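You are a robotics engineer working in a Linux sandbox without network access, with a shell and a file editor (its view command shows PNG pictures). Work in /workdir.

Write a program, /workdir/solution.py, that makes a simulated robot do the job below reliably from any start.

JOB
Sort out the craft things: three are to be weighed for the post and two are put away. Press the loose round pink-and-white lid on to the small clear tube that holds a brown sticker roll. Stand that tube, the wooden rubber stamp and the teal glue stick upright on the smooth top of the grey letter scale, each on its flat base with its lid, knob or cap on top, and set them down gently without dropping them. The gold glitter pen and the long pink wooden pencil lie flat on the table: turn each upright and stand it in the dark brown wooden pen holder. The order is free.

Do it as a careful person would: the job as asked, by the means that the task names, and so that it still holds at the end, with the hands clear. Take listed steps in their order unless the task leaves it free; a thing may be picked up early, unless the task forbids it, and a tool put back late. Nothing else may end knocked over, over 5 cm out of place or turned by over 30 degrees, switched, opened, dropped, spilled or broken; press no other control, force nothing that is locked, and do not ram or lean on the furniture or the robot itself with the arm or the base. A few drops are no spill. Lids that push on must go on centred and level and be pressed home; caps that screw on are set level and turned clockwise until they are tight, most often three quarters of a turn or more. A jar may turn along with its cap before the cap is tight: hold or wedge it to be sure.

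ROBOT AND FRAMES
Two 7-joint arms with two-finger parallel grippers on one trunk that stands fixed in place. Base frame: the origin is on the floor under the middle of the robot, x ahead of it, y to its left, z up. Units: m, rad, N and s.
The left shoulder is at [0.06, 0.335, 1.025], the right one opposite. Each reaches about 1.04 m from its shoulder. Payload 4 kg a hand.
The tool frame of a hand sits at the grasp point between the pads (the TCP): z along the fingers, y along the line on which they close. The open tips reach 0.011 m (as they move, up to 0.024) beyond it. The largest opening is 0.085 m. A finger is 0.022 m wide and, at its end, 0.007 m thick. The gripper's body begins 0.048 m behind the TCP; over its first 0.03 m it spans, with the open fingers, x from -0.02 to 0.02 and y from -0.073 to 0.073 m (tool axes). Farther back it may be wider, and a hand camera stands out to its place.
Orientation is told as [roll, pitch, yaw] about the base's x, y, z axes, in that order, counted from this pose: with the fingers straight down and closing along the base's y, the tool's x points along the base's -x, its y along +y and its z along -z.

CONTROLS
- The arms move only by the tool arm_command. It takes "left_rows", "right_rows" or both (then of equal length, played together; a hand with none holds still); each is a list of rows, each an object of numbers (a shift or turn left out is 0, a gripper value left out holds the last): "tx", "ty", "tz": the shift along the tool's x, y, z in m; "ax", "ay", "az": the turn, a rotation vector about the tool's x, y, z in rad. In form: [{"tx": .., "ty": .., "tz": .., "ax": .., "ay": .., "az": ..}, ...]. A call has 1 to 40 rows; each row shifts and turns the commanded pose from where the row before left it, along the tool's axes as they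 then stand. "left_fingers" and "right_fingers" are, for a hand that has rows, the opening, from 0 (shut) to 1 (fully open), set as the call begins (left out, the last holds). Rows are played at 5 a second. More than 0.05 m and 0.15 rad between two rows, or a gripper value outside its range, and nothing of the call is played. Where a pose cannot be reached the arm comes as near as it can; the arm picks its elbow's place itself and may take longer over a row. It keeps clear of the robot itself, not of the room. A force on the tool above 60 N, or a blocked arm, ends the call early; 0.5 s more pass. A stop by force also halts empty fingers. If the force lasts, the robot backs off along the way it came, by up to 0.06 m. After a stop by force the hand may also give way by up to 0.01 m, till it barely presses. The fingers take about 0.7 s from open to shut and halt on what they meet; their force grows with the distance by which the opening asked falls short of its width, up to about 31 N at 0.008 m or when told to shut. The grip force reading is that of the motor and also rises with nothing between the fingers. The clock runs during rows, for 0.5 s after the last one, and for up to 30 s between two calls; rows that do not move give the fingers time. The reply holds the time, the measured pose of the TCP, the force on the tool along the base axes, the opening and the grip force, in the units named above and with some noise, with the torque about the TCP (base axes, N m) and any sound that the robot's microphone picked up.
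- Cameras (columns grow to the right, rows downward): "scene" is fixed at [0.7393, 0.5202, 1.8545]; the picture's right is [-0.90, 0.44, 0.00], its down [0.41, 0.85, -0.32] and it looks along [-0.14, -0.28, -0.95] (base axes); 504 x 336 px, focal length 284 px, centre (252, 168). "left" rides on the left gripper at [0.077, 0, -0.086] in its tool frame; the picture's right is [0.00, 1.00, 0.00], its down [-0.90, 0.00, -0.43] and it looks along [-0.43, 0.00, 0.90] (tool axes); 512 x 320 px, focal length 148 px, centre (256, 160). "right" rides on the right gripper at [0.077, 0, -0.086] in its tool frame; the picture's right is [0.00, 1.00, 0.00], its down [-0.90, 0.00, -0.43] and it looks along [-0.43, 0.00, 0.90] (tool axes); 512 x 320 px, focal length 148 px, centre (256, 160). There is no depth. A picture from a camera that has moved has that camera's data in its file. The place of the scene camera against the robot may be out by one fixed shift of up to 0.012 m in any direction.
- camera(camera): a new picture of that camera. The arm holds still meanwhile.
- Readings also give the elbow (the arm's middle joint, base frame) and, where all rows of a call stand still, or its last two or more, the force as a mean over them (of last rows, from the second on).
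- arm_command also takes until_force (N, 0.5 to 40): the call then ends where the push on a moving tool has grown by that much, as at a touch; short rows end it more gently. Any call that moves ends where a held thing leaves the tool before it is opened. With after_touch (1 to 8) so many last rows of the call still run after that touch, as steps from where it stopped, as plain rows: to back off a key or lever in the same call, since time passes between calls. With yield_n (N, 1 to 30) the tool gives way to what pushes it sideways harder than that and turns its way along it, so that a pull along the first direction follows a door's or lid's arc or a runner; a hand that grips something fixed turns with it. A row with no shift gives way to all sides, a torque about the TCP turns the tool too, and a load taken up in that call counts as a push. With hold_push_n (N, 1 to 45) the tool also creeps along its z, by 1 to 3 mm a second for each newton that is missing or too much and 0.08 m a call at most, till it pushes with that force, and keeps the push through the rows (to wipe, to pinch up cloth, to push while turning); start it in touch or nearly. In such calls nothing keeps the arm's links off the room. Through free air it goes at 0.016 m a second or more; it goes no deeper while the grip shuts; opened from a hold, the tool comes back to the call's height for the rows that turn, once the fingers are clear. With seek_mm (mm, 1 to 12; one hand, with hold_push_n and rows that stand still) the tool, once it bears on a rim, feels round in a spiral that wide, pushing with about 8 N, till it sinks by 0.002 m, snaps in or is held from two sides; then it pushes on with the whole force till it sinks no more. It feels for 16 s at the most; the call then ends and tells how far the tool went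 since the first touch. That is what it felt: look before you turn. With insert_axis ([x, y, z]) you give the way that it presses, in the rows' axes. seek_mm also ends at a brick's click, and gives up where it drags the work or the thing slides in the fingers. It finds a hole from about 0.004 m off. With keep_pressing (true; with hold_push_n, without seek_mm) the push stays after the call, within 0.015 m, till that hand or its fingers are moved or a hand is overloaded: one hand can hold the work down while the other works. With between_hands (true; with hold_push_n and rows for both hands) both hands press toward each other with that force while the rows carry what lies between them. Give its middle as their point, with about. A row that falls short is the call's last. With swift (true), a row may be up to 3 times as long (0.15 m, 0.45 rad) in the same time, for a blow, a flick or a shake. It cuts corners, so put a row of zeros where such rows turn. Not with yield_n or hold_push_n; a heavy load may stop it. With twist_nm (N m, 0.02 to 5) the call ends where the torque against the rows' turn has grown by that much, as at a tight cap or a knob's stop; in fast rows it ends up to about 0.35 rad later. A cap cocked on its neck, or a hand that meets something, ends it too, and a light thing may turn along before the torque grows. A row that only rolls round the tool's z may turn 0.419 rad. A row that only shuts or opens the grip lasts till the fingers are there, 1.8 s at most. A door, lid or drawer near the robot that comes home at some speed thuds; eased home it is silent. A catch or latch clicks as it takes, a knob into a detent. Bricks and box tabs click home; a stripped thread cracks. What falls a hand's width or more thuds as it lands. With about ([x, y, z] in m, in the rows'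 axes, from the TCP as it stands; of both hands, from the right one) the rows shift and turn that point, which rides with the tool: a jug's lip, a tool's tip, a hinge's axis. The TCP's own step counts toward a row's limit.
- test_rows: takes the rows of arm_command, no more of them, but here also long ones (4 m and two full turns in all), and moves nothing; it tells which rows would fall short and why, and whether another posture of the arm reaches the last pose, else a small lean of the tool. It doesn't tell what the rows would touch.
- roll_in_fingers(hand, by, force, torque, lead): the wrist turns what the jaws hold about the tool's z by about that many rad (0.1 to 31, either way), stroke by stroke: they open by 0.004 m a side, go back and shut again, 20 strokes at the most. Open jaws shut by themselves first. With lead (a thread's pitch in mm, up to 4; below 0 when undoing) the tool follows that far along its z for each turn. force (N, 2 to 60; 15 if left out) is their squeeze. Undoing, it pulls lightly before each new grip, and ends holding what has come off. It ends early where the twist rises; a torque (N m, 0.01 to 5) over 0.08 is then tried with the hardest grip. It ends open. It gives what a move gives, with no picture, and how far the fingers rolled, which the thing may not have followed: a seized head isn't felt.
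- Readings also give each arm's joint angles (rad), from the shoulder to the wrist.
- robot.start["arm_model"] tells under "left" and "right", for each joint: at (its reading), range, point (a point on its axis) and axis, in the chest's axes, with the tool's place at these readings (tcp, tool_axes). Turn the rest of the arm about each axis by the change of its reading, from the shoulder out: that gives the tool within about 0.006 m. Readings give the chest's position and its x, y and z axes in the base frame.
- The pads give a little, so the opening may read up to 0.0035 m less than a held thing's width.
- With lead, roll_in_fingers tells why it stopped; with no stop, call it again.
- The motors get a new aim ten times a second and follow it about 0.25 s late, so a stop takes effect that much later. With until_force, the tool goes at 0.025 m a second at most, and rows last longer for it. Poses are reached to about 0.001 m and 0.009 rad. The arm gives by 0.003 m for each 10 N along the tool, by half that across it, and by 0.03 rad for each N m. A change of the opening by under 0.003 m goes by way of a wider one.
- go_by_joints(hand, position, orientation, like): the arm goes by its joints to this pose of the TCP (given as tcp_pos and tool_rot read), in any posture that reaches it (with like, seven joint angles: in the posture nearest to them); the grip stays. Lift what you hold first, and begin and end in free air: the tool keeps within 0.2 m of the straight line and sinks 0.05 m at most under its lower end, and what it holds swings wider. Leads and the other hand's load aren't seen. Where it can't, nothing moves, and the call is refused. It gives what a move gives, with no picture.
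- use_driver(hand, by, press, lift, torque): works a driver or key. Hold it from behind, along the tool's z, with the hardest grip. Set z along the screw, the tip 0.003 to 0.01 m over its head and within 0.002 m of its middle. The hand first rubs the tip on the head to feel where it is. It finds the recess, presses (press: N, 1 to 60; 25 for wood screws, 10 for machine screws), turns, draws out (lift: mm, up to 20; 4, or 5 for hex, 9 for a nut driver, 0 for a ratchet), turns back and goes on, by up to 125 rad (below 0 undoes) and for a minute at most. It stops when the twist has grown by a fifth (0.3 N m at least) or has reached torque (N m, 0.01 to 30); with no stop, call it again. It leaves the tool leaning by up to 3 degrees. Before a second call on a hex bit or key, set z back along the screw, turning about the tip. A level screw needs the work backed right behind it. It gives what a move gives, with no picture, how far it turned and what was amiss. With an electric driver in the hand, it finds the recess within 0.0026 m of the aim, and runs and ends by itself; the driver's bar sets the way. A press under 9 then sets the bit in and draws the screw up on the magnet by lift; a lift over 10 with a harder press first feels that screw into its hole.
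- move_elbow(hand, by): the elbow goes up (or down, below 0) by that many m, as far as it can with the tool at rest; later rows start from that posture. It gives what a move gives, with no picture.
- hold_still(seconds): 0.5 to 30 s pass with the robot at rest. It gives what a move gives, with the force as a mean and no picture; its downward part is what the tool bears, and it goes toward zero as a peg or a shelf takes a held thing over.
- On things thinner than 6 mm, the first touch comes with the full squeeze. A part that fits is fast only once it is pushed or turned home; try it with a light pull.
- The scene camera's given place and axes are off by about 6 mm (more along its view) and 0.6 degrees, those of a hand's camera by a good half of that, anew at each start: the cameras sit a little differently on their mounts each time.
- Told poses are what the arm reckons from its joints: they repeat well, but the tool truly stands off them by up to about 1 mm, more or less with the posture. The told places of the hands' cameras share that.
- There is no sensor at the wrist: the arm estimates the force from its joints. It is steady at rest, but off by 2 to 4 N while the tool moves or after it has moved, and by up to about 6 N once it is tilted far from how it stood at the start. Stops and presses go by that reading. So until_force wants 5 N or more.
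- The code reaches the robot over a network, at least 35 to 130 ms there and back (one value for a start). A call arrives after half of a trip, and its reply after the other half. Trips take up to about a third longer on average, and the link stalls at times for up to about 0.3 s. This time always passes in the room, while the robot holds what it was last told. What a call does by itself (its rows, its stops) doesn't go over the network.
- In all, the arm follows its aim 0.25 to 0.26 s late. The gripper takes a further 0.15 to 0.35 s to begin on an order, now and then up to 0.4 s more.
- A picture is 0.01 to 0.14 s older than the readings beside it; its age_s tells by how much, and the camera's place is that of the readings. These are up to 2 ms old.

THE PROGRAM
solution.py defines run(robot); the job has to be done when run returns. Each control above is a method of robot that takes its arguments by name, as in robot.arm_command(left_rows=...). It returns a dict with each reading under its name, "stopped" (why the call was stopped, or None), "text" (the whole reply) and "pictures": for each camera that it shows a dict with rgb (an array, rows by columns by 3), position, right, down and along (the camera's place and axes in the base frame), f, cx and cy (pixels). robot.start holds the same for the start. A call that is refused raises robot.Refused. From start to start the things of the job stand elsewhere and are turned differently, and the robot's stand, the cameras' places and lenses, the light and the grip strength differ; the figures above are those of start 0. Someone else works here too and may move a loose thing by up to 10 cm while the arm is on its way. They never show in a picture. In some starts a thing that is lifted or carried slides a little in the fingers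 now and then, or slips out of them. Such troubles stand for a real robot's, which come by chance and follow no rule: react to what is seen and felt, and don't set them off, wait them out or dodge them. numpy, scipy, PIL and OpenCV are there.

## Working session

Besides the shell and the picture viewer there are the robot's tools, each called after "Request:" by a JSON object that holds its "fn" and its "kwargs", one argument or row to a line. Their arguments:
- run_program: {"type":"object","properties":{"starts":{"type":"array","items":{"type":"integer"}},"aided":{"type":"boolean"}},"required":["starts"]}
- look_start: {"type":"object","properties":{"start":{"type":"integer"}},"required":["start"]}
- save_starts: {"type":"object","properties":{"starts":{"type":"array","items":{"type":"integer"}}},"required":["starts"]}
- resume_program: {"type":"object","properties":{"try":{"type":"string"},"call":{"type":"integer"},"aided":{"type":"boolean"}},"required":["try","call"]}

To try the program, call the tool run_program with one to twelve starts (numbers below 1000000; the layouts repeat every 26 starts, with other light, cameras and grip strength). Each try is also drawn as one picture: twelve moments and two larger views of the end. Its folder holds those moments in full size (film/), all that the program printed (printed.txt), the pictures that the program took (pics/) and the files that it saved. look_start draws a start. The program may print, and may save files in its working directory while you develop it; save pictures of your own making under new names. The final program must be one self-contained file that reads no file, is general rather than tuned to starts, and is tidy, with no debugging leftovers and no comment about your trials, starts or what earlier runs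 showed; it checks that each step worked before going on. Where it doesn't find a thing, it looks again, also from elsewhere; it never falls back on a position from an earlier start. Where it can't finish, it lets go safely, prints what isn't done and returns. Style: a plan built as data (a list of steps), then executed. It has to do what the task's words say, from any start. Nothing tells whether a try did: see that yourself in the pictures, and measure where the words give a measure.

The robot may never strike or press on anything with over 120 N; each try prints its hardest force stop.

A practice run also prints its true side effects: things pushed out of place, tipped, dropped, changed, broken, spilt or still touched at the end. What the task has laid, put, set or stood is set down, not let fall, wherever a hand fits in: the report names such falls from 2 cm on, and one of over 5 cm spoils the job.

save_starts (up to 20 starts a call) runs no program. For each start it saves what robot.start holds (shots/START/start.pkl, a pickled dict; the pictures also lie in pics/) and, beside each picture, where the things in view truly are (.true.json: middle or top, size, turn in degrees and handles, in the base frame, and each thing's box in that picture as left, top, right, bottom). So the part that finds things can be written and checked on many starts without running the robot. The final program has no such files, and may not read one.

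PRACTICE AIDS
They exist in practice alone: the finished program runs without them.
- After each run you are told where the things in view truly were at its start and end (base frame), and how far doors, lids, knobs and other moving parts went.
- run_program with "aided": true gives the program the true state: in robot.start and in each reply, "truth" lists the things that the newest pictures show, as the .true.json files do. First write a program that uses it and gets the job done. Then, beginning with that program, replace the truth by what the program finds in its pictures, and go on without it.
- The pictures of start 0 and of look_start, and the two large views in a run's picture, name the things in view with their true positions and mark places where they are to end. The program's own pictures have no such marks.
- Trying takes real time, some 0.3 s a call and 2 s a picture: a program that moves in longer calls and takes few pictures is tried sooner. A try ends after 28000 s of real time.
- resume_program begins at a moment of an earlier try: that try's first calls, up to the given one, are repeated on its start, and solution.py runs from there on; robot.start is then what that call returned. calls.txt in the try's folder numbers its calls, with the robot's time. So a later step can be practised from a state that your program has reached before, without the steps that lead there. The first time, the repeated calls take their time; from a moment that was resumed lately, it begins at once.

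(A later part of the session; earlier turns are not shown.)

```bash
cd /workdir; mkdir -p dev; cat > dev/tab.py <<'E'
import json,glob,pickle,sys
import numpy as np
def things(s):
    T={}
    for c in ['scene','left','right']:
        for t in json.load(open(f'shots/{s}/pics/000_{c}.true.json'))['things']:
            k=t['name']+('_top' if 'top' in t else '')
            T.setdefault(k,t)
    return T
if __name__=='__main__':
  names=set()
  for s in range(26): names|=set(things(s))
  for n in sorted(names):
    print('==',n)
    for s in range(26):
        t=things(s).get(n)
        if t: print(s,t.get('centre',t.get('top')),t.get('size'),t.get('yaw'),t.get('tilt'),t.get('foot_top_z'))
        else: print(s,'-')
E
python3 dev/tab.py
```

```text
== bear sticky note pack
0 -
1 -
2 [0.876, -0.18, 0.752] [0.083, 0.104, 0.003] -90.0 0 [0.75, 0.754]
3 -
4 [0.876, -0.28, 0.752] [0.083, 0.104, 0.003] -90.0 0 [0.75, 0.754]
5 [0.826, -0.28, 0.752] [0.083, 0.104, 0.003] -90.0 0 [0.75, 0.754]
6 [0.826, -0.18, 0.752] [0.083, 0.104, 0.003] -90.0 0 [0.75, 0.754]
7 [0.876, -0.23, 0.752] [0.083, 0.104, 0.003] -90.0 0 [0.75, 0.754]
8 -
9 [0.826, -0.23, 0.752] [0.083, 0.104, 0.003] -90.0 0 [0.75, 0.754]
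10 -
11 [0.826, -0.23, 0.752] [0.083, 0.104, 0.003] -90.0 0 [0.75, 0.754]
12 -
13 [0.876, -0.18, 0.752] [0.083, 0.104, 0.003] -90.0 0 [0.75, 0.754]
14 -
15 -
16 -
17 [0.826, -0.18, 0.752] [0.083, 0.104, 0.003] -90.0 0 [0.75, 0.754]
18 -
19 -
20 -
21 -
22 [0.876, -0.23, 0.752] [0.083, 0.104, 0.003] -90.0 0 [0.75, 0.754]
23 -
24 -
25 -
== book charm pen
0 [0.738, -0.259, 0.828] [0.152, 0.024, 0.015] -160.0 74 [0.752, 0.904]
1 [0.788, -0.31, 0.828] [0.152, 0.024, 0.015] -160.0 74 [0.752, 0.904]
2 [0.738, -0.209, 0.828] [0.152, 0.024, 0.015] -160.0 74 [0.752, 0.904]
3 [0.688, -0.26, 0.828] [0.152, 0.024, 0.015] -160.0 74 [0.752, 0.904]
4 [0.738, -0.309, 0.828] [0.152, 0.024, 0.015] -160.0 74 [0.752, 0.904]
5 [0.688, -0.309, 0.828] [0.152, 0.024, 0.015] -160.0 74 [0.752, 0.904]
6 [0.688, -0.209, 0.828] [0.152, 0.024, 0.015] -160.0 74 [0.752, 0.904]
7 [0.738, -0.26, 0.828] [0.152, 0.024, 0.015] -160.0 74 [0.752, 0.904]
8 [0.738, -0.309, 0.828] [0.152, 0.024, 0.015] -160.0 74 [0.752, 0.904]
9 [0.688, -0.26, 0.828] [0.152, 0.024, 0.015] -160.0 74 [0.752, 0.904]
10 [0.738, -0.31, 0.828] [0.152, 0.024, 0.015] -160.0 74 [0.752, 0.904]
11 [0.688, -0.26, 0.828] [0.152, 0.024, 0.015] -160.0 74 [0.752, 0.904]
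12 [0.738, -0.21, 0.828] [0.152, 0.024, 0.015] -160.0 74 [0.752, 0.904]
13 [0.738, -0.21, 0.828] [0.152, 0.024, 0.015] -160.0 74 [0.752, 0.904]
14 [0.738, -0.26, 0.828] [0.152, 0.024, 0.015] -160.0 74 [0.752, 0.904]
15 [0.738, -0.31, 0.828] [0.152, 0.024, 0.015] -160.0 74 [0.752, 0.904]
16 -
17 [0.688, -0.21, 0.828] [0.152, 0.024, 0.015] -160.0 74 [0.752, 0.904]
18 [0.738, -0.31, 0.828] [0.152, 0.024, 0.015] -160.0 74 [0.752, 0.904]
19 [0.788, -0.259, 0.828] [0.152, 0.024, 0.015] -160.0 74 [0.752, 0.904]
20 [0.738, -0.21, 0.828] [0.152, 0.024, 0.015] -160.0 74 [0.752, 0.904]
21 [0.688, -0.259, 0.828] [0.152, 0.024, 0.015] -160.0 74 [0.752, 0.904]
22 [0.738, -0.259, 0.828] [0.152, 0.024, 0.015] -160.0 74 [0.752, 0.904]
23 -
24 [0.738, -0.26, 0.828] [0.152, 0.024, 0.015] -160.0 74 [0.752, 0.904]
25 [0.688, -0.31, 0.828] [0.152, 0.024, 0.015] -160.0 74 [0.752, 0.904]
== gel pen
0 [0.74, -0.283, 0.824] [0.146, 0.013, 0.009] 170.0 74 [0.752, 0.895]
1 [0.79, -0.333, 0.824] [0.146, 0.013, 0.009] 170.0 74 [0.752, 0.895]
2 [0.74, -0.233, 0.824] [0.146, 0.013, 0.009] 170.0 74 [0.752, 0.895]
3 [0.69, -0.283, 0.824] [0.146, 0.013, 0.009] 170.0 74 [0.752, 0.895]
4 [0.74, -0.333, 0.824] [0.146, 0.013, 0.009] 170.0 74 [0.752, 0.895]
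5 [0.69, -0.333, 0.824] [0.146, 0.013, 0.009] 170.0 74 [0.752, 0.895]
6 [0.69, -0.233, 0.824] [0.146, 0.013, 0.009] 170.0 74 [0.752, 0.895]
7 [0.74, -0.283, 0.824] [0.146, 0.013, 0.009] 170.0 74 [0.752, 0.895]
8 [0.74, -0.333, 0.824] [0.146, 0.013, 0.009] 170.0 74 [0.752, 0.895]
9 [0.69, -0.283, 0.824] [0.146, 0.013, 0.009] 170.0 74 [0.752, 0.895]
10 [0.74, -0.333, 0.824] [0.146, 0.013, 0.009] 170.0 74 [0.752, 0.895]
11 [0.69, -0.283, 0.824] [0.146, 0.013, 0.009] 170.0 74 [0.752, 0.895]
12 [0.74, -0.233, 0.824] [0.146, 0.013, 0.009] 170.0 74 [0.752, 0.895]
13 [0.74, -0.233, 0.824] [0.146, 0.013, 0.009] 170.0 74 [0.752, 0.895]
14 [0.74, -0.283, 0.824] [0.146, 0.013, 0.009] 170.0 74 [0.752, 0.895]
15 [0.74, -0.333, 0.824] [0.146, 0.013, 0.009] 170.0 74 [0.752, 0.895]
16 -
17 [0.69, -0.233, 0.824] [0.146, 0.013, 0.009] 170.0 74 [0.752, 0.895]
18 [0.74, -0.333, 0.824] [0.146, 0.013, 0.009] 170.0 74 [0.752, 0.895]
19 [0.79, -0.283, 0.824] [0.146, 0.013, 0.009] 170.0 74 [0.752, 0.895]
20 [0.74, -0.233, 0.824] [0.146, 0.013, 0.009] 170.0 74 [0.752, 0.895]
21 [0.69, -0.283, 0.824] [0.146, 0.013, 0.009] 170.0 74 [0.752, 0.895]
22 [0.74, -0.283, 0.824] [0.146, 0.013, 0.009] 170.0 74 [0.752, 0.895]
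23 -
24 [0.74, -0.283, 0.824] [0.146, 0.013, 0.009] 170.0 74 [0.752, 0.895]
25 [0.69, -0.333, 0.824] [0.146, 0.013, 0.009] 170.0 74 [0.752, 0.895]
== glitter pen
0 [0.598, -0.395, 0.756] [0.137, 0.011, 0.012] -165.0 0 [0.75, 0.762]
1 [0.756, -0.464, 0.756] [0.137, 0.011, 0.012] -134.0 0 [0.75, 0.762]
2 [0.602, -0.209, 0.756] [0.137, 0.011, 0.012] -136.0 0 [0.75, 0.762]
3 [0.49, -0.185, 0.756] [0.137, 0.011, 0.012] 77.0 0 [0.75, 0.762]
4 [0.663, -0.459, 0.756] [0.137, 0.011, 0.012] -52.0 0 [0.75, 0.762]
5 [0.521, -0.424, 0.756] [0.137, 0.011, 0.012] -124.0 0 [0.75, 0.762]
6 [0.581, -0.366, 0.756] [0.137, 0.011, 0.012] -76.0 0 [0.75, 0.762]
7 [0.568, -0.237, 0.756] [0.137, 0.011, 0.012] -137.0 0 [0.75, 0.762]
8 [0.599, -0.334, 0.756] [0.137, 0.011, 0.012] -142.0 0 [0.75, 0.762]
9 [0.555, -0.213, 0.756] [0.137, 0.011, 0.012] -48.0 0 [0.75, 0.762]
10 [0.603, -0.292, 0.756] [0.137, 0.011, 0.012] 67.0 0 [0.75, 0.762]
11 [0.582, -0.226, 0.756] [0.137, 0.011, 0.012] -94.0 0 [0.75, 0.762]
12 [0.781, -0.391, 0.756] [0.137, 0.011, 0.012] 90.0 0 [0.75, 0.762]
13 [0.58, -0.287, 0.756] [0.137, 0.011, 0.012] -131.0 0 [0.75, 0.762]
14 [0.692, -0.387, 0.756] [0.137, 0.011, 0.012] 54.0 0 [0.75, 0.762]
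15 [0.622, -0.427, 0.756] [0.137, 0.011, 0.012] 120.0 0 [0.75, 0.762]
16 [0.561, -0.376, 0.756] [0.137, 0.011, 0.012] -62.0 0 [0.75, 0.762]
17 [0.689, -0.374, 0.756] [0.137, 0.011, 0.012] -91.0 0 [0.75, 0.762]
18 [0.72, -0.423, 0.756] [0.137, 0.011, 0.012] -43.0 0 [0.75, 0.762]
19 [0.779, -0.393, 0.756] [0.137, 0.011, 0.012] -117.0 0 [0.75, 0.762]
20 [0.702, -0.325, 0.756] [0.137, 0.011, 0.012] 114.0 0 [0.75, 0.762]
21 [0.48, -0.439, 0.756] [0.137, 0.011, 0.012] -90.0 0 [0.75, 0.762]
22 [0.728, -0.449, 0.756] [0.137, 0.011, 0.012] 144.0 0 [0.75, 0.762]
23 [0.636, -0.388, 0.756] [0.137, 0.011, 0.012] 88.0 0 [0.75, 0.762]
24 [0.63, -0.325, 0.756] [0.137, 0.011, 0.012] -171.0 0 [0.75, 0.762]
25 [0.549, -0.51, 0.756] [0.137, 0.011, 0.012] -49.0 0 [0.75, 0.762]
== glue stick
0 [0.762, 0.319, 0.798] [0.025, 0.024, 0.097] 81.0 0 [0.75, 0.847]
1 [0.772, 0.278, 0.798] [0.025, 0.024, 0.097] 64.0 0 [0.75, 0.847]
2 [0.736, 0.428, 0.798] [0.025, 0.024, 0.097] 82.0 0 [0.75, 0.847]
3 [0.494, 0.29, 0.798] [0.025, 0.024, 0.097] -28.0 0 [0.75, 0.847]
4 [0.692, 0.213, 0.798] [0.025, 0.024, 0.097] -28.0 0 [0.75, 0.847]
5 [0.611, 0.232, 0.798] [0.025, 0.024, 0.097] -67.0 0 [0.75, 0.847]
6 [0.661, 0.397, 0.798] [0.025, 0.024, 0.097] -6.0 0 [0.75, 0.847]
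7 [0.571, 0.231, 0.798] [0.025, 0.024, 0.097] -142.0 0 [0.75, 0.847]
8 [0.625, 0.241, 0.798] [0.025, 0.024, 0.097] -95.0 0 [0.75, 0.847]
9 [0.709, 0.179, 0.798] [0.025, 0.024, 0.097] 165.0 0 [0.75, 0.847]
10 [0.783, 0.287, 0.798] [0.025, 0.024, 0.097] 172.0 0 [0.75, 0.847]
11 [0.728, 0.324, 0.798] [0.025, 0.024, 0.097] 39.0 0 [0.75, 0.847]
12 [0.543, 0.38, 0.798] [0.025, 0.024, 0.097] 19.0 0 [0.75, 0.847]
13 [0.696, 0.267, 0.798] [0.025, 0.024, 0.097] -22.0 0 [0.75, 0.847]
14 [0.619, 0.173, 0.798] [0.025, 0.024, 0.097] -158.0 0 [0.75, 0.847]
15 [0.538, 0.403, 0.798] [0.025, 0.024, 0.097] -95.0 0 [0.75, 0.847]
16 [0.625, 0.506, 0.798] [0.025, 0.024, 0.097] 6.0 0 [0.75, 0.847]
17 [0.655, 0.219, 0.798] [0.025, 0.024, 0.097] -129.0 0 [0.75, 0.847]
18 [0.72, 0.338, 0.798] [0.025, 0.024, 0.097] 53.0 0 [0.75, 0.847]
19 [0.594, 0.221, 0.798] [0.025, 0.024, 0.097] -55.0 0 [0.75, 0.847]
20 [0.547, 0.238, 0.798] [0.025, 0.024, 0.097] -32.0 0 [0.75, 0.847]
21 [0.629, 0.341, 0.798] [0.025, 0.024, 0.097] 43.0 0 [0.75, 0.847]
22 [0.774, 0.316, 0.798] [0.025, 0.024, 0.097] -142.0 0 [0.75, 0.847]
23 [0.6, 0.435, 0.798] [0.025, 0.024, 0.097] -19.0 0 [0.75, 0.847]
24 [0.733, 0.346, 0.798] [0.025, 0.024, 0.097] 66.0 0 [0.75, 0.847]
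25 [0.712, 0.359, 0.798] [0.025, 0.024, 0.097] -3.0 0 [0.75, 0.847]
== letter scale
0 [0.68, 0.05, 0.759] [0.17, 0.22, 0.018] -90.0 0 [0.75, 0.768]
1 [0.73, 0.0, 0.759] [0.17, 0.22, 0.018] -90.0 0 [0.75, 0.768]
2 [0.68, 0.1, 0.759] [0.17, 0.22, 0.018] -90.0 0 [0.75, 0.768]
3 [0.63, 0.05, 0.759] [0.17, 0.22, 0.018] -90.0 0 [0.75, 0.768]
4 [0.68, 0.0, 0.759] [0.17, 0.22, 0.018] -90.0 0 [0.75, 0.768]
5 [0.63, 0.0, 0.759] [0.17, 0.22, 0.018] -90.0 0 [0.75, 0.768]
6 [0.63, 0.1, 0.759] [0.17, 0.22, 0.018] -90.0 0 [0.75, 0.768]
7 [0.68, 0.05, 0.759] [0.17, 0.22, 0.018] -90.0 0 [0.75, 0.768]
8 [0.68, 0.0, 0.759] [0.17, 0.22, 0.018] -90.0 0 [0.75, 0.768]
9 [0.63, 0.05, 0.759] [0.17, 0.22, 0.018] -90.0 0 [0.75, 0.768]
10 [0.68, 0.0, 0.759] [0.17, 0.22, 0.018] -90.0 0 [0.75, 0.768]
11 [0.63, 0.05, 0.759] [0.17, 0.22, 0.018] -90.0 0 [0.75, 0.768]
12 [0.68, 0.1, 0.759] [0.17, 0.22, 0.018] -90.0 0 [0.75, 0.768]
13 [0.68, 0.1, 0.759] [0.17, 0.22, 0.018] -90.0 0 [0.75, 0.768]
14 [0.68, 0.05, 0.759] [0.17, 0.22, 0.018] -90.0 0 [0.75, 0.768]
15 [0.68, 0.0, 0.759] [0.17, 0.22, 0.018] -90.0 0 [0.75, 0.768]
16 [0.68, 0.1, 0.759] [0.17, 0.22, 0.018] -90.0 0 [0.75, 0.768]
17 [0.63, 0.1, 0.759] [0.17, 0.22, 0.018] -90.0 0 [0.75, 0.768]
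18 [0.68, 0.0, 0.759] [0.17, 0.22, 0.018] -90.0 0 [0.75, 0.768]
19 [0.73, 0.05, 0.759] [0.17, 0.22, 0.018] -90.0 0 [0.75, 0.768]
20 [0.68, 0.1, 0.759] [0.17, 0.22, 0.018] -90.0 0 [0.75, 0.768]
21 [0.63, 0.05, 0.759] [0.17, 0.22, 0.018] -90.0 0 [0.75, 0.768]
22 [0.68, 0.05, 0.759] [0.17, 0.22, 0.018] -90.0 0 [0.75, 0.768]
23 [0.73, 0.05, 0.759] [0.17, 0.22, 0.018] -90.0 0 [0.75, 0.768]
24 [0.68, 0.05, 0.759] [0.17, 0.22, 0.018] -90.0 0 [0.75, 0.768]
25 [0.63, 0.0, 0.759] [0.17, 0.22, 0.018] -90.0 0 [0.75, 0.768]
== letter scale pan_top
0 [0.698, 0.05, 0.768] [0.146, 0.14] -90.0 None None
1 [0.748, 0.0, 0.768] [0.146, 0.14] -90.0 None None
2 [0.698, 0.1, 0.768] [0.146, 0.14] -90.0 None None
3 [0.648, 0.05, 0.768] [0.146, 0.14] -90.0 None None
4 [0.698, 0.0, 0.768] [0.146, 0.14] -90.0 None None
5 [0.648, 0.0, 0.768] [0.146, 0.14] -90.0 None None
6 [0.648, 0.1, 0.768] [0.146, 0.14] -90.0 None None
7 [0.698, 0.05, 0.768] [0.146, 0.14] -90.0 None None
8 [0.698, 0.0, 0.768] [0.146, 0.14] -90.0 None None
9 [0.648, 0.05, 0.768] [0.146, 0.14] -90.0 None None
10 [0.698, 0.0, 0.768] [0.146, 0.14] -90.0 None None
11 [0.648, 0.05, 0.768] [0.146, 0.14] -90.0 None None
12 [0.698, 0.1, 0.768] [0.146, 0.14] -90.0 None None
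13 [0.698, 0.1, 0.768] [0.146, 0.14] -90.0 None None
14 [0.698, 0.05, 0.768] [0.146, 0.14] -90.0 None None
15 [0.698, 0.0, 0.768] [0.146, 0.14] -90.0 None None
16 [0.698, 0.1, 0.768] [0.146, 0.14] -90.0 None None
17 [0.648, 0.1, 0.768] [0.146, 0.14] -90.0 None None
18 [0.698, 0.0, 0.768] [0.146, 0.14] -90.0 None None
19 [0.748, 0.05, 0.768] [0.146, 0.14] -90.0 None None
20 [0.698, 0.1, 0.768] [0.146, 0.14] -90.0 None None
21 [0.648, 0.05, 0.768] [0.146, 0.14] -90.0 None None
22 [0.698, 0.05, 0.768] [0.146, 0.14] -90.0 None None
23 [0.748, 0.05, 0.768] [0.146, 0.14] -90.0 None None
24 [0.698, 0.05, 0.768] [0.146, 0.14] -90.0 None None
25 [0.648, 0.0, 0.768] [0.146, 0.14] -90.0 None None
== letter scale tare button
0 [0.594, -0.005, 0.769] None None None None
1 [0.644, -0.055, 0.769] None None None None
2 [0.594, 0.045, 0.769] None None None None
3 [0.544, -0.005, 0.769] None None None None
4 [0.594, -0.055, 0.769] None None None None
5 [0.544, -0.055, 0.769] None None None None
6 [0.544, 0.045, 0.769] None None None None
7 [0.594, -0.005, 0.769] None None None None
8 [0.594, -0.055, 0.769] None None None None
9 [0.544, -0.005, 0.769] None None None None
10 [0.594, -0.055, 0.769] None None None None
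11 [0.544, -0.005, 0.769] None None None None
12 [0.594, 0.045, 0.769] None None None None
13 [0.594, 0.045, 0.769] None None None None
14 [0.594, -0.005, 0.769] None None None None
15 [0.594, -0.055, 0.769] None None None None
16 [0.594, 0.045, 0.769] None None None None
17 [0.544, 0.045, 0.769] None None None None
18 -
19 [0.644, -0.005, 0.769] None None None None
20 [0.594, 0.045, 0.769] None None None None
21 [0.544, -0.005, 0.769] None None None None
22 [0.594, -0.005, 0.769] None None None None
23 [0.644, -0.005, 0.769] None None None None
24 [0.594, -0.005, 0.769] None None None None
25 [0.544, -0.055, 0.769] None None None None
== pen holder
0 [0.73, -0.25, 0.789] [0.078, 0.038, 0.079] -90.0 0 [0.75, 0.829]
1 [0.78, -0.3, 0.789] [0.078, 0.038, 0.079] -90.0 0 [0.75, 0.829]
2 [0.73, -0.2, 0.789] [0.078, 0.038, 0.079] -90.0 0 [0.75, 0.829]
3 [0.68, -0.25, 0.789] [0.078, 0.038, 0.079] -90.0 0 [0.75, 0.829]
4 [0.73, -0.3, 0.789] [0.078, 0.038, 0.079] -90.0 0 [0.75, 0.829]
5 [0.68, -0.3, 0.789] [0.078, 0.038, 0.079] -90.0 0 [0.75, 0.829]
6 [0.68, -0.2, 0.789] [0.078, 0.038, 0.079] -90.0 0 [0.75, 0.829]
7 [0.73, -0.25, 0.789] [0.078, 0.038, 0.079] -90.0 0 [0.75, 0.829]
8 [0.73, -0.3, 0.789] [0.078, 0.038, 0.079] -90.0 0 [0.75, 0.829]
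9 [0.68, -0.25, 0.789] [0.078, 0.038, 0.079] -90.0 0 [0.75, 0.829]
10 [0.73, -0.3, 0.789] [0.078, 0.038, 0.079] -90.0 0 [0.75, 0.829]
11 [0.68, -0.25, 0.789] [0.078, 0.038, 0.079] -90.0 0 [0.75, 0.829]
12 [0.73, -0.2, 0.789] [0.078, 0.038, 0.079] -90.0 0 [0.75, 0.829]
13 [0.73, -0.2, 0.789] [0.078, 0.038, 0.079] -90.0 0 [0.75, 0.829]
14 [0.73, -0.25, 0.789] [0.078, 0.038, 0.079] -90.0 0 [0.75, 0.829]
15 [0.73, -0.3, 0.789] [0.078, 0.038, 0.079] -90.0 0 [0.75, 0.829]
16 -
17 [0.68, -0.2, 0.789] [0.078, 0.038, 0.079] -90.0 0 [0.75, 0.829]
18 [0.73, -0.3, 0.789] [0.078, 0.038, 0.079] -90.0 0 [0.75, 0.829]
19 [0.78, -0.25, 0.789] [0.078, 0.038, 0.079] -90.0 0 [0.75, 0.829]
20 [0.73, -0.2, 0.789] [0.078, 0.038, 0.079] -90.0 0 [0.75, 0.829]
21 [0.68, -0.25, 0.789] [0.078, 0.038, 0.079] -90.0 0 [0.75, 0.829]
22 [0.73, -0.25, 0.789] [0.078, 0.038, 0.079] -90.0 0 [0.75, 0.829]
23 -
24 [0.73, -0.25, 0.789] [0.078, 0.038, 0.079] -90.0 0 [0.75, 0.829]
25 [0.68, -0.3, 0.789] [0.078, 0.038, 0.079] -90.0 0 [0.75, 0.829]
== pen holder_top
0 [0.73, -0.25, 0.753] [0.072, 0.032] -90.0 None None
1 [0.78, -0.3, 0.753] [0.072, 0.032] -90.0 None None
2 [0.73, -0.2, 0.753] [0.072, 0.032] -90.0 None None
3 [0.68, -0.25, 0.753] [0.072, 0.032] -90.0 None None
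4 [0.73, -0.3, 0.753] [0.072, 0.032] -90.0 None None
5 [0.68, -0.3, 0.753] [0.072, 0.032] -90.0 None None
6 [0.68, -0.2, 0.753] [0.072, 0.032] -90.0 None None
7 [0.73, -0.25, 0.753] [0.072, 0.032] -90.0 None None
8 [0.73, -0.3, 0.753] [0.072, 0.032] -90.0 None None
9 [0.68, -0.25, 0.753] [0.072, 0.032] -90.0 None None
10 [0.73, -0.3, 0.753] [0.072, 0.032] -90.0 None None
11 [0.68, -0.25, 0.753] [0.072, 0.032] -90.0 None None
12 [0.73, -0.2, 0.753] [0.072, 0.032] -90.0 None None
13 [0.73, -0.2, 0.753] [0.072, 0.032] -90.0 None None
14 [0.73, -0.25, 0.753] [0.072, 0.032] -90.0 None None
15 [0.73, -0.3, 0.753] [0.072, 0.032] -90.0 None None
16 [0.73, -0.2, 0.753] [0.072, 0.032] -90.0 None None
17 [0.68, -0.2, 0.753] [0.072, 0.032] -90.0 None None
18 [0.73, -0.3, 0.753] [0.072, 0.032] -90.0 None None
19 [0.78, -0.25, 0.753] [0.072, 0.032] -90.0 None None
20 [0.73, -0.2, 0.753] [0.072, 0.032] -90.0 None None
21 [0.68, -0.25, 0.753] [0.072, 0.032] -90.0 None None
22 [0.73, -0.25, 0.753] [0.072, 0.032] -90.0 None None
23 [0.78, -0.25, 0.753] [0.072, 0.032] -90.0 None None
24 [0.73, -0.25, 0.753] [0.072, 0.032] -90.0 None None
25 [0.68, -0.3, 0.753] [0.072, 0.032] -90.0 None None
== pencil
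0 [0.73, 0.587, 0.754] [0.194, 0.007, 0.008] -83.0 0 [0.75, 0.758]
1 [0.581, 0.458, 0.754] [0.194, 0.007, 0.008] -88.0 0 [0.75, 0.758]
2 [0.629, 0.479, 0.754] [0.194, 0.007, 0.008] -1.0 0 [0.75, 0.758]
3 [0.558, 0.502, 0.754] [0.194, 0.007, 0.008] -180.0 0 [0.75, 0.758]
4 [0.771, 0.41, 0.754] [0.194, 0.007, 0.008] 104.0 0 [0.75, 0.758]
5 [0.623, 0.455, 0.754] [0.194, 0.007, 0.008] 173.0 0 [0.75, 0.758]
6 [0.682, 0.61, 0.754] [0.194, 0.007, 0.008] -104.0 0 [0.75, 0.758]
7 [0.654, 0.439, 0.754] [0.194, 0.007, 0.008] 34.0 0 [0.75, 0.758]
8 [0.718, 0.519, 0.754] [0.194, 0.007, 0.008] -123.0 0 [0.75, 0.758]
9 [0.58, 0.526, 0.754] [0.194, 0.007, 0.008] 125.0 0 [0.75, 0.758]
10 [0.72, 0.479, 0.754] [0.194, 0.007, 0.008] -99.0 0 [0.75, 0.758]
11 [0.642, 0.474, 0.754] [0.194, 0.007, 0.008] 81.0 0 [0.75, 0.758]
12 [0.663, 0.509, 0.754] [0.194, 0.007, 0.008] -56.0 0 [0.75, 0.758]
13 [0.639, 0.614, 0.754] [0.194, 0.007, 0.008] -172.0 0 [0.75, 0.758]
14 [0.573, 0.455, 0.754] [0.194, 0.007, 0.008] -90.0 0 [0.75, 0.758]
15 [0.694, 0.399, 0.754] [0.194, 0.007, 0.008] 96.0 0 [0.75, 0.758]
16 [0.792, 0.584, 0.754] [0.194, 0.007, 0.008] -72.0 0 [0.75, 0.758]
17 [0.678, 0.343, 0.754] [0.194, 0.007, 0.008] 22.0 0 [0.75, 0.758]
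18 [0.668, 0.45, 0.754] [0.194, 0.007, 0.008] 158.0 0 [0.75, 0.758]
19 [0.652, 0.338, 0.754] [0.194, 0.007, 0.008] -48.0 0 [0.75, 0.758]
20 [0.707, 0.52, 0.754] [0.194, 0.007, 0.008] 94.0 0 [0.75, 0.758]
21 [0.723, 0.552, 0.754] [0.194, 0.007, 0.008] -134.0 0 [0.75, 0.758]
22 [0.609, 0.337, 0.754] [0.194, 0.007, 0.008] 33.0 0 [0.75, 0.758]
23 [0.755, 0.325, 0.754] [0.194, 0.007, 0.008] 22.0 0 [0.75, 0.758]
24 [0.766, 0.487, 0.754] [0.194, 0.007, 0.008] 40.0 0 [0.75, 0.758]
25 [0.592, 0.447, 0.754] [0.194, 0.007, 0.008] -87.0 0 [0.75, 0.758]
== rubber stamp
0 [0.581, 0.364, 0.789] [0.062, 0.03, 0.078] -35.0 0 [0.75, 0.828]
1 [0.676, 0.149, 0.789] [0.062, 0.03, 0.078] -133.0 0 [0.75, 0.828]
2 [0.785, 0.323, 0.789] [0.062, 0.03, 0.078] 118.0 0 [0.75, 0.828]
3 [0.715, 0.336, 0.789] [0.062, 0.03, 0.078] -61.0 0 [0.75, 0.828]
4 [0.732, 0.269, 0.789] [0.062, 0.03, 0.078] -3.0 0 [0.75, 0.828]
5 [0.525, 0.264, 0.789] [0.062, 0.03, 0.078] 44.0 0 [0.75, 0.828]
6 [0.513, 0.284, 0.789] [0.062, 0.03, 0.078] 60.0 0 [0.75, 0.828]
7 [0.652, 0.229, 0.789] [0.062, 0.03, 0.078] 170.0 0 [0.75, 0.828]
8 [0.553, 0.148, 0.789] [0.062, 0.03, 0.078] -13.0 0 [0.75, 0.828]
9 [0.639, 0.386, 0.789] [0.062, 0.03, 0.078] 176.0 0 [0.75, 0.828]
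10 [0.691, 0.235, 0.789] [0.062, 0.03, 0.078] 28.0 0 [0.75, 0.828]
11 [0.74, 0.183, 0.789] [0.062, 0.03, 0.078] -72.0 0 [0.75, 0.828]
12 [0.759, 0.248, 0.789] [0.062, 0.03, 0.078] 56.0 0 [0.75, 0.828]
13 [0.728, 0.407, 0.789] [0.062, 0.03, 0.078] -57.0 0 [0.75, 0.828]
14 [0.784, 0.379, 0.789] [0.062, 0.03, 0.078] -147.0 0 [0.75, 0.828]
15 [0.756, 0.309, 0.789] [0.062, 0.03, 0.078] 37.0 0 [0.75, 0.828]
16 [0.793, 0.41, 0.789] [0.062, 0.03, 0.078] -57.0 0 [0.75, 0.828]
17 [0.681, 0.469, 0.789] [0.062, 0.03, 0.078] 92.0 0 [0.75, 0.828]
18 [0.782, 0.214, 0.789] [0.062, 0.03, 0.078] -25.0 0 [0.75, 0.828]
19 [0.798, 0.339, 0.789] [0.062, 0.03, 0.078] -64.0 0 [0.75, 0.828]
20 [0.595, 0.354, 0.789] [0.062, 0.03, 0.078] -108.0 0 [0.75, 0.828]
21 [0.742, 0.405, 0.789] [0.062, 0.03, 0.078] 78.0 0 [0.75, 0.828]
22 [0.729, 0.237, 0.789] [0.062, 0.03, 0.078] -72.0 0 [0.75, 0.828]
23 [0.796, 0.433, 0.789] [0.062, 0.03, 0.078] -40.0 0 [0.75, 0.828]
24 [0.58, 0.356, 0.789] [0.062, 0.03, 0.078] -167.0 0 [0.75, 0.828]
25 [0.513, 0.303, 0.789] [0.062, 0.03, 0.078] 135.0 0 [0.75, 0.828]
== sticker roll
0 [0.65, -0.12, 0.776] [0.027, 0.028, 0.049] -90.0 0 [0.751, 0.8]
1 [0.7, -0.17, 0.776] [0.027, 0.028, 0.049] -90.0 0 [0.751, 0.8]
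2 [0.65, -0.07, 0.776] [0.027, 0.028, 0.049] -90.0 0 [0.751, 0.8]
3 [0.6, -0.12, 0.776] [0.027, 0.028, 0.049] -90.0 0 [0.751, 0.8]
4 [0.65, -0.17, 0.776] [0.027, 0.028, 0.049] -90.0 0 [0.751, 0.8]
5 [0.6, -0.17, 0.776] [0.027, 0.028, 0.049] -90.0 0 [0.751, 0.8]
6 [0.6, -0.07, 0.776] [0.027, 0.028, 0.049] -90.0 0 [0.751, 0.8]
7 [0.65, -0.12, 0.776] [0.027, 0.028, 0.049] -90.0 0 [0.751, 0.8]
8 [0.65, -0.17, 0.776] [0.027, 0.028, 0.049] -90.0 0 [0.751, 0.8]
9 [0.6, -0.12, 0.776] [0.027, 0.028, 0.049] -90.0 0 [0.751, 0.8]
10 [0.65, -0.17, 0.776] [0.027, 0.028, 0.049] -90.0 0 [0.751, 0.8]
11 [0.6, -0.12, 0.776] [0.027, 0.028, 0.049] -90.0 0 [0.751, 0.8]
12 [0.65, -0.07, 0.776] [0.027, 0.028, 0.049] -90.0 0 [0.751, 0.8]
13 [0.65, -0.07, 0.776] [0.027, 0.028, 0.049] -90.0 0 [0.751, 0.8]
14 [0.65, -0.12, 0.776] [0.027, 0.028, 0.049] -90.0 0 [0.751, 0.8]
15 [0.65, -0.17, 0.776] [0.027, 0.028, 0.049] -90.0 0 [0.751, 0.8]
16 -
17 [0.6, -0.07, 0.776] [0.027, 0.028, 0.049] -90.0 0 [0.751, 0.8]
18 [0.65, -0.17, 0.776] [0.027, 0.028, 0.049] -90.0 0 [0.751, 0.8]
19 [0.7, -0.12, 0.776] [0.027, 0.028, 0.049] -90.0 0 [0.751, 0.8]
20 [0.65, -0.07, 0.776] [0.027, 0.028, 0.049] -90.0 0 [0.751, 0.8]
21 [0.6, -0.12, 0.776] [0.027, 0.028, 0.049] -90.0 0 [0.751, 0.8]
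22 [0.65, -0.12, 0.776] [0.027, 0.028, 0.049] -90.0 0 [0.751, 0.8]
23 [0.7, -0.12, 0.776] [0.027, 0.028, 0.049] -90.0 0 [0.751, 0.8]
24 [0.65, -0.12, 0.776] [0.027, 0.028, 0.049] -90.0 0 [0.751, 0.8]
25 [0.6, -0.17, 0.776] [0.027, 0.028, 0.049] -90.0 0 [0.751, 0.8]
== sticker tube
0 [0.65, -0.12, 0.776] [0.033, 0.033, 0.052] -90.0 0 [0.75, 0.802]
1 [0.7, -0.17, 0.776] [0.033, 0.033, 0.052] -90.0 0 [0.75, 0.802]
2 [0.65, -0.07, 0.776] [0.033, 0.033, 0.052] -90.0 0 [0.75, 0.802]
3 [0.6, -0.12, 0.776] [0.033, 0.033, 0.052] -90.0 0 [0.75, 0.802]
4 [0.65, -0.17, 0.776] [0.033, 0.033, 0.052] -90.0 0 [0.75, 0.802]
5 [0.6, -0.17, 0.776] [0.033, 0.033, 0.052] -90.0 0 [0.75, 0.802]
6 [0.6, -0.07, 0.776] [0.033, 0.033, 0.052] -90.0 0 [0.75, 0.802]
7 [0.65, -0.12, 0.776] [0.033, 0.033, 0.052] -90.0 0 [0.75, 0.802]
8 [0.65, -0.17, 0.776] [0.033, 0.033, 0.052] -90.0 0 [0.75, 0.802]
9 [0.6, -0.12, 0.776] [0.033, 0.033, 0.052] -90.0 0 [0.75, 0.802]
10 [0.65, -0.17, 0.776] [0.033, 0.033, 0.052] -90.0 0 [0.75, 0.802]
11 [0.6, -0.12, 0.776] [0.033, 0.033, 0.052] -90.0 0 [0.75, 0.802]
12 [0.65, -0.07, 0.776] [0.033, 0.033, 0.052] -90.0 0 [0.75, 0.802]
13 [0.65, -0.07, 0.776] [0.033, 0.033, 0.052] -90.0 0 [0.75, 0.802]
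14 [0.65, -0.12, 0.776] [0.033, 0.033, 0.052] -90.0 0 [0.75, 0.802]
15 [0.65, -0.17, 0.776] [0.033, 0.033, 0.052] -90.0 0 [0.75, 0.802]
16 [0.65, -0.07, 0.776] [0.033, 0.033, 0.052] -90.0 0 [0.75, 0.802]
17 [0.6, -0.07, 0.776] [0.033, 0.033, 0.052] -90.0 0 [0.75, 0.802]
18 [0.65, -0.17, 0.776] [0.033, 0.033, 0.052] -90.0 0 [0.75, 0.802]
19 [0.7, -0.12, 0.776] [0.033, 0.033, 0.052] -90.0 0 [0.75, 0.802]
20 [0.65, -0.07, 0.776] [0.033, 0.033, 0.052] -90.0 0 [0.75, 0.802]
21 [0.6, -0.12, 0.776] [0.033, 0.033, 0.052] -90.0 0 [0.75, 0.802]
22 [0.65, -0.12, 0.776] [0.033, 0.033, 0.052] -90.0 0 [0.75, 0.802]
23 [0.7, -0.12, 0.776] [0.033, 0.033, 0.052] -90.0 0 [0.75, 0.802]
24 [0.65, -0.12, 0.776] [0.033, 0.033, 0.052] -90.0 0 [0.75, 0.802]
25 [0.6, -0.17, 0.776] [0.033, 0.033, 0.052] -90.0 0 [0.75, 0.802]
== sticker tube lid
0 -
1 [0.8, -0.17, 0.753] [0.034, 0.034, 0.007] -90.0 0 [0.75, 0.757]
2 [0.75, -0.07, 0.753] [0.034, 0.034, 0.007] -90.0 0 [0.75, 0.757]
3 [0.7, -0.12, 0.753] [0.034, 0.034, 0.007] -90.0 0 [0.75, 0.757]
4 [0.75, -0.17, 0.753] [0.034, 0.034, 0.007] -90.0 0 [0.75, 0.757]
5 [0.7, -0.17, 0.753] [0.034, 0.034, 0.007] -90.0 0 [0.75, 0.757]
6 [0.7, -0.07, 0.753] [0.034, 0.034, 0.007] -90.0 0 [0.75, 0.757]
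7 [0.75, -0.12, 0.753] [0.034, 0.034, 0.007] -90.0 0 [0.75, 0.757]
8 [0.75, -0.17, 0.753] [0.034, 0.034, 0.007] -90.0 0 [0.75, 0.757]
9 [0.7, -0.12, 0.753] [0.034, 0.034, 0.007] -90.0 0 [0.75, 0.757]
10 [0.75, -0.17, 0.753] [0.034, 0.034, 0.007] -90.0 0 [0.75, 0.757]
11 [0.7, -0.12, 0.753] [0.034, 0.034, 0.007] -90.0 0 [0.75, 0.757]
12 [0.75, -0.07, 0.753] [0.034, 0.034, 0.007] -90.0 0 [0.75, 0.757]
13 [0.75, -0.07, 0.753] [0.034, 0.034, 0.007] -90.0 0 [0.75, 0.757]
14 [0.75, -0.12, 0.753] [0.034, 0.034, 0.007] -90.0 0 [0.75, 0.757]
15 [0.75, -0.17, 0.753] [0.034, 0.034, 0.007] -90.0 0 [0.75, 0.757]
16 -
17 [0.7, -0.07, 0.753] [0.034, 0.034, 0.007] -90.0 0 [0.75, 0.757]
18 [0.75, -0.17, 0.753] [0.034, 0.034, 0.007] -90.0 0 [0.75, 0.757]
19 [0.8, -0.12, 0.753] [0.034, 0.034, 0.007] -90.0 0 [0.75, 0.757]
20 -
21 [0.7, -0.12, 0.753] [0.034, 0.034, 0.007] -90.0 0 [0.75, 0.757]
22 [0.75, -0.12, 0.753] [0.034, 0.034, 0.007] -90.0 0 [0.75, 0.757]
23 -
24 [0.75, -0.12, 0.753] [0.034, 0.034, 0.007] -90.0 0 [0.75, 0.757]
25 [0.7, -0.17, 0.753] [0.034, 0.034, 0.007] -90.0 0 [0.75, 0.757]
== wrapped craft mat
0 -
1 -
2 -
3 -
4 [0.881, -0.189, 0.751] [0.083, 0.083, 0.002] -91.0 0 [0.75, 0.753]
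5 [0.831, -0.189, 0.751] [0.083, 0.083, 0.002] -91.0 0 [0.75, 0.753]
6 [0.831, -0.089, 0.751] [0.083, 0.083, 0.002] -91.0 0 [0.75, 0.753]
7 -
8 -
9 [0.831, -0.139, 0.751] [0.083, 0.083, 0.002] -91.0 0 [0.75, 0.753]
10 -
11 [0.831, -0.139, 0.751] [0.083, 0.083, 0.002] -91.0 0 [0.75, 0.753]
12 -
13 [0.881, -0.089, 0.751] [0.083, 0.083, 0.002] -91.0 0 [0.75, 0.753]
14 -
15 -
16 -
17 [0.831, -0.089, 0.751] [0.083, 0.083, 0.002] -91.0 0 [0.75, 0.753]
18 -
19 -
20 -
21 -
22 -
23 -
24 -
25 -
```

```bash
cd /workdir; python3 -c "
import pickle,numpy as np
from PIL import Image,ImageDraw
for g in range(3):
  W=Image.new('RGB',(504*3,336*3))
  for i in range(9):
    s=g*9+i
    if s>25: break
    d=pickle.load(open(f'shots/{s}/start.pkl','rb'))
    im=Image.fromarray(d['pictures']['scene']['rgb']); ImageDraw.Draw(im).text((5,5),str(s),fill=(255,255,0))
    W.paste(im,((i%3)*504,(i//3)*336))
    p=d['pictures']['scene']
    print(s,p['position'],p['along'],p['right'],p['f'],d['pictures']['left']['f'],d['pictures']['right']['f'],d['left_tcp_pos'],d['right_tcp_pos'],d['chest position'])
  W.save(f'dev/scenes{g}.png')
d=pickle.load(open(f'shots/0/start.pkl','rb'))
for c in d['pictures']:
  im=Image.fromarray(d['pictures'][c]['rgb']); im.resize((im.width*3,im.height*3),Image.BICUBIC).save(f'dev/big_{c}.png')
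"
```

```text
0 [0.7393 0.5202 1.8545] [-0.1379 -0.2837 -0.949 ] [-0.8993  0.4372  0.    ] 283.7 148.1 148.1 [0.5001, 0.2125, 1.0431] [0.4312, -0.1596, 1.0861] [0.0, 0.0001, 1.0248]
1 [0.7291 0.0581 1.9477] [-0.1145 -0.0224 -0.9932] [-0.192   0.9814  0.    ] 417.0 148.1 148.1 [0.5081, 0.1929, 1.0445] [0.5011, -0.2105, 1.0162] [-0.0002, -0.0002, 1.0246]
2 [0.5715 0.3591 1.7357] [ 0.0158 -0.2024 -0.9792] [-0.997 -0.078  0.   ] 354.4 148.1 148.1 [0.5263, 0.3409, 1.0164] [0.5058, -0.1972, 0.9802] [0.0001, 0.0, 1.0248]
3 [0.567  0.3846 1.7727] [-0.0828 -0.2269 -0.9704] [-0.9395  0.3427  0.    ] 328.8 148.1 148.1 [0.4926, 0.2297, 0.9942] [0.4477, -0.1047, 1.071] [-0.0001, 0.0001, 1.0247]
4 [ 0.5397 -0.2104  1.8869] [ 0.0927  0.2187 -0.9714] [ 0.9207 -0.3902  0.    ] 297.5 148.1 148.1 [0.4396, 0.1344, 1.0412] [0.5306, -0.2503, 0.987] [-0.0, -0.0001, 1.0248]
5 [0.779  0.052  2.1891] [-0.1893 -0.0114 -0.9819] [-0.0603  0.9982  0.    ] 461.6 148.1 148.1 [0.4257, 0.1739, 1.0677] [0.507, -0.1955, 0.993] [0.0001, -0.0002, 1.0247]
6 [0.7147 0.2767 1.9333] [-0.1344 -0.0799 -0.9877] [-0.5112  0.8594  0.    ] 384.9 148.1 148.1 [0.5444, 0.3709, 0.9988] [0.5086, -0.1919, 1.0162] [0.0002, -0.0, 1.0249]
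7 [ 0.5455 -0.0233  1.7993] [ 0.0914  0.0938 -0.9914] [ 0.7162 -0.6979  0.    ] 356.4 148.1 148.1 [0.488, 0.2382, 1.0628] [0.4987, -0.2158, 0.9919] [-0.0001, 0.0, 1.0247]
8 [ 0.9301 -0.0184  1.8043] [-0.3073  0.1579 -0.9384] [0.4569 0.8895 0.    ] 392.9 148.1 148.1 [0.5205, 0.1551, 1.0129] [0.5092, -0.1909, 1.0179] [0.0001, 0.0, 1.025]
9 [0.6657 0.1434 1.85  ] [-0.1577  0.05   -0.9862] [0.3024 0.9532 0.    ] 435.1 148.1 148.1 [0.5032, 0.2061, 1.0523] [0.5231, -0.1453, 1.0203] [-0.0001, 0.0001, 1.0249]
10 [0.4842 0.3094 1.8301] [ 0.1211 -0.1803 -0.9761] [-0.8302 -0.5575  0.    ] 330.1 148.1 148.1 [0.4884, 0.2382, 1.0657] [0.5152, -0.1718, 1.0392] [-0.0002, -0.0001, 1.0246]
11 [0.653  0.4737 1.7614] [-0.12   -0.2942 -0.9482] [-0.926   0.3776  0.    ] 318.2 148.1 148.1 [0.5384, 0.3221, 0.9845] [0.5154, -0.1738, 0.9838] [0.0001, 0.0001, 1.0249]
12 [0.8922 0.1479 1.8877] [-0.2918 -0.0779 -0.9533] [-0.2579  0.9662  0.    ] 421.0 148.1 148.1 [0.4964, 0.2203, 0.9966] [0.4452, -0.1145, 1.0468] [-0.0001, -0.0001, 1.0249]
13 [0.606  0.0496 1.8636] [-0.0525  0.1175 -0.9917] [0.9129 0.4082 0.    ] 278.7 148.1 148.1 [0.543, 0.3151, 1.0241] [0.521, -0.1526, 0.986] [-0.0001, 0.0, 1.0248]
14 [ 0.5832 -0.1659  1.8787] [-0.0011  0.1968 -0.9804] [1.     0.0057 0.    ] 285.8 148.1 148.1 [0.5095, 0.1905, 0.9804] [0.4912, -0.232, 1.0366] [0.0, 0.0001, 1.0248]
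15 [0.6828 0.067  1.8739] [-0.0916 -0.0245 -0.9955] [-0.2586  0.966   0.    ] 432.5 148.1 148.1 [0.5037, 0.2038, 1.0268] [0.5088, -0.191, 1.0324] [-0.0002, -0.0, 1.0249]
16 [ 0.8987 -0.0469  1.9921] [-0.2971  0.0559 -0.9532] [0.185  0.9827 0.    ] 329.0 148.1 148.1 [0.4128, 0.2038, 1.0826] [0.4451, -0.6071, 1.0298] [-0.0001, 0.0001, 1.0248]
17 [ 0.6306 -0.0581  1.8635] [-0.0231  0.032  -0.9992] [-2.000e-04 -9.995e-01 -3.200e-02] 410.8 148.1 148.1 [0.478, 0.2573, 1.0031] [0.5231, -0.1461, 0.9866] [-0.0001, -0.0001, 1.0249]
18 [0.7101 0.2429 1.8529] [-0.1179 -0.1336 -0.984 ] [-0.7498  0.6617  0.    ] 359.5 148.1 148.1 [0.4366, 0.1459, 1.0783] [0.4747, -0.2634, 1.0848] [0.0001, 0.0001, 1.0248]
19 [ 0.9222 -0.1556  1.7965] [-0.2627  0.1826 -0.9474] [0.5709 0.821  0.    ] 318.5 148.1 148.1 [0.4178, 0.1909, 1.0705] [0.5058, -0.2001, 1.0052] [0.0001, -0.0, 1.0248]
20 [0.7237 0.128  1.8932] [-0.1586 -0.0024 -0.9873] [-0.0151  0.9999  0.    ] 436.2 148.1 148.1 [0.469, 0.2757, 1.0494] [0.4293, -0.1656, 1.0639] [-0.0, 0.0, 1.0248]
21 [0.7232 0.2571 1.9185] [-0.1434 -0.0661 -0.9874] [-0.4186  0.9082  0.    ] 380.7 148.1 148.1 [0.4864, 0.2422, 1.0346] [0.4338, -0.1518, 1.0788] [-0.0, 0.0, 1.0246]
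22 [0.5919 0.0369 1.8664] [ 0.0404 -0.0346 -0.9986] [-0.6507 -0.7594  0.    ] 355.5 148.1 148.1 [0.4831, 0.2492, 1.0402] [0.5098, -0.1885, 1.0087] [0.0, 0.0, 1.0247]
23 [0.7362 0.1105 1.8297] [-0.1187 -0.077  -0.9899] [-0.544   0.8391  0.    ] 344.3 148.1 148.1 [0.4806, 0.2536, 0.9974] [0.4189, -0.1896, 1.0823] [0.0, -0.0, 1.0249]
24 [ 0.9393 -0.0566  1.7621] [-0.3085  0.1916 -0.9317] [0.5275 0.8496 0.    ] 401.2 148.1 148.1 [0.5152, 0.3103, 1.0452] [0.5029, -0.2058, 1.0436] [-0.0001, -0.0001, 1.0248]
25 [0.6752 0.2671 1.8859] [-0.1595 -0.1455 -0.9764] [-0.6739  0.7388  0.    ] 404.5 148.1 148.1 [0.4895, 0.2354, 1.0357] [0.4729, -0.2683, 1.0395] [0.0, -0.0002, 1.0246]
```

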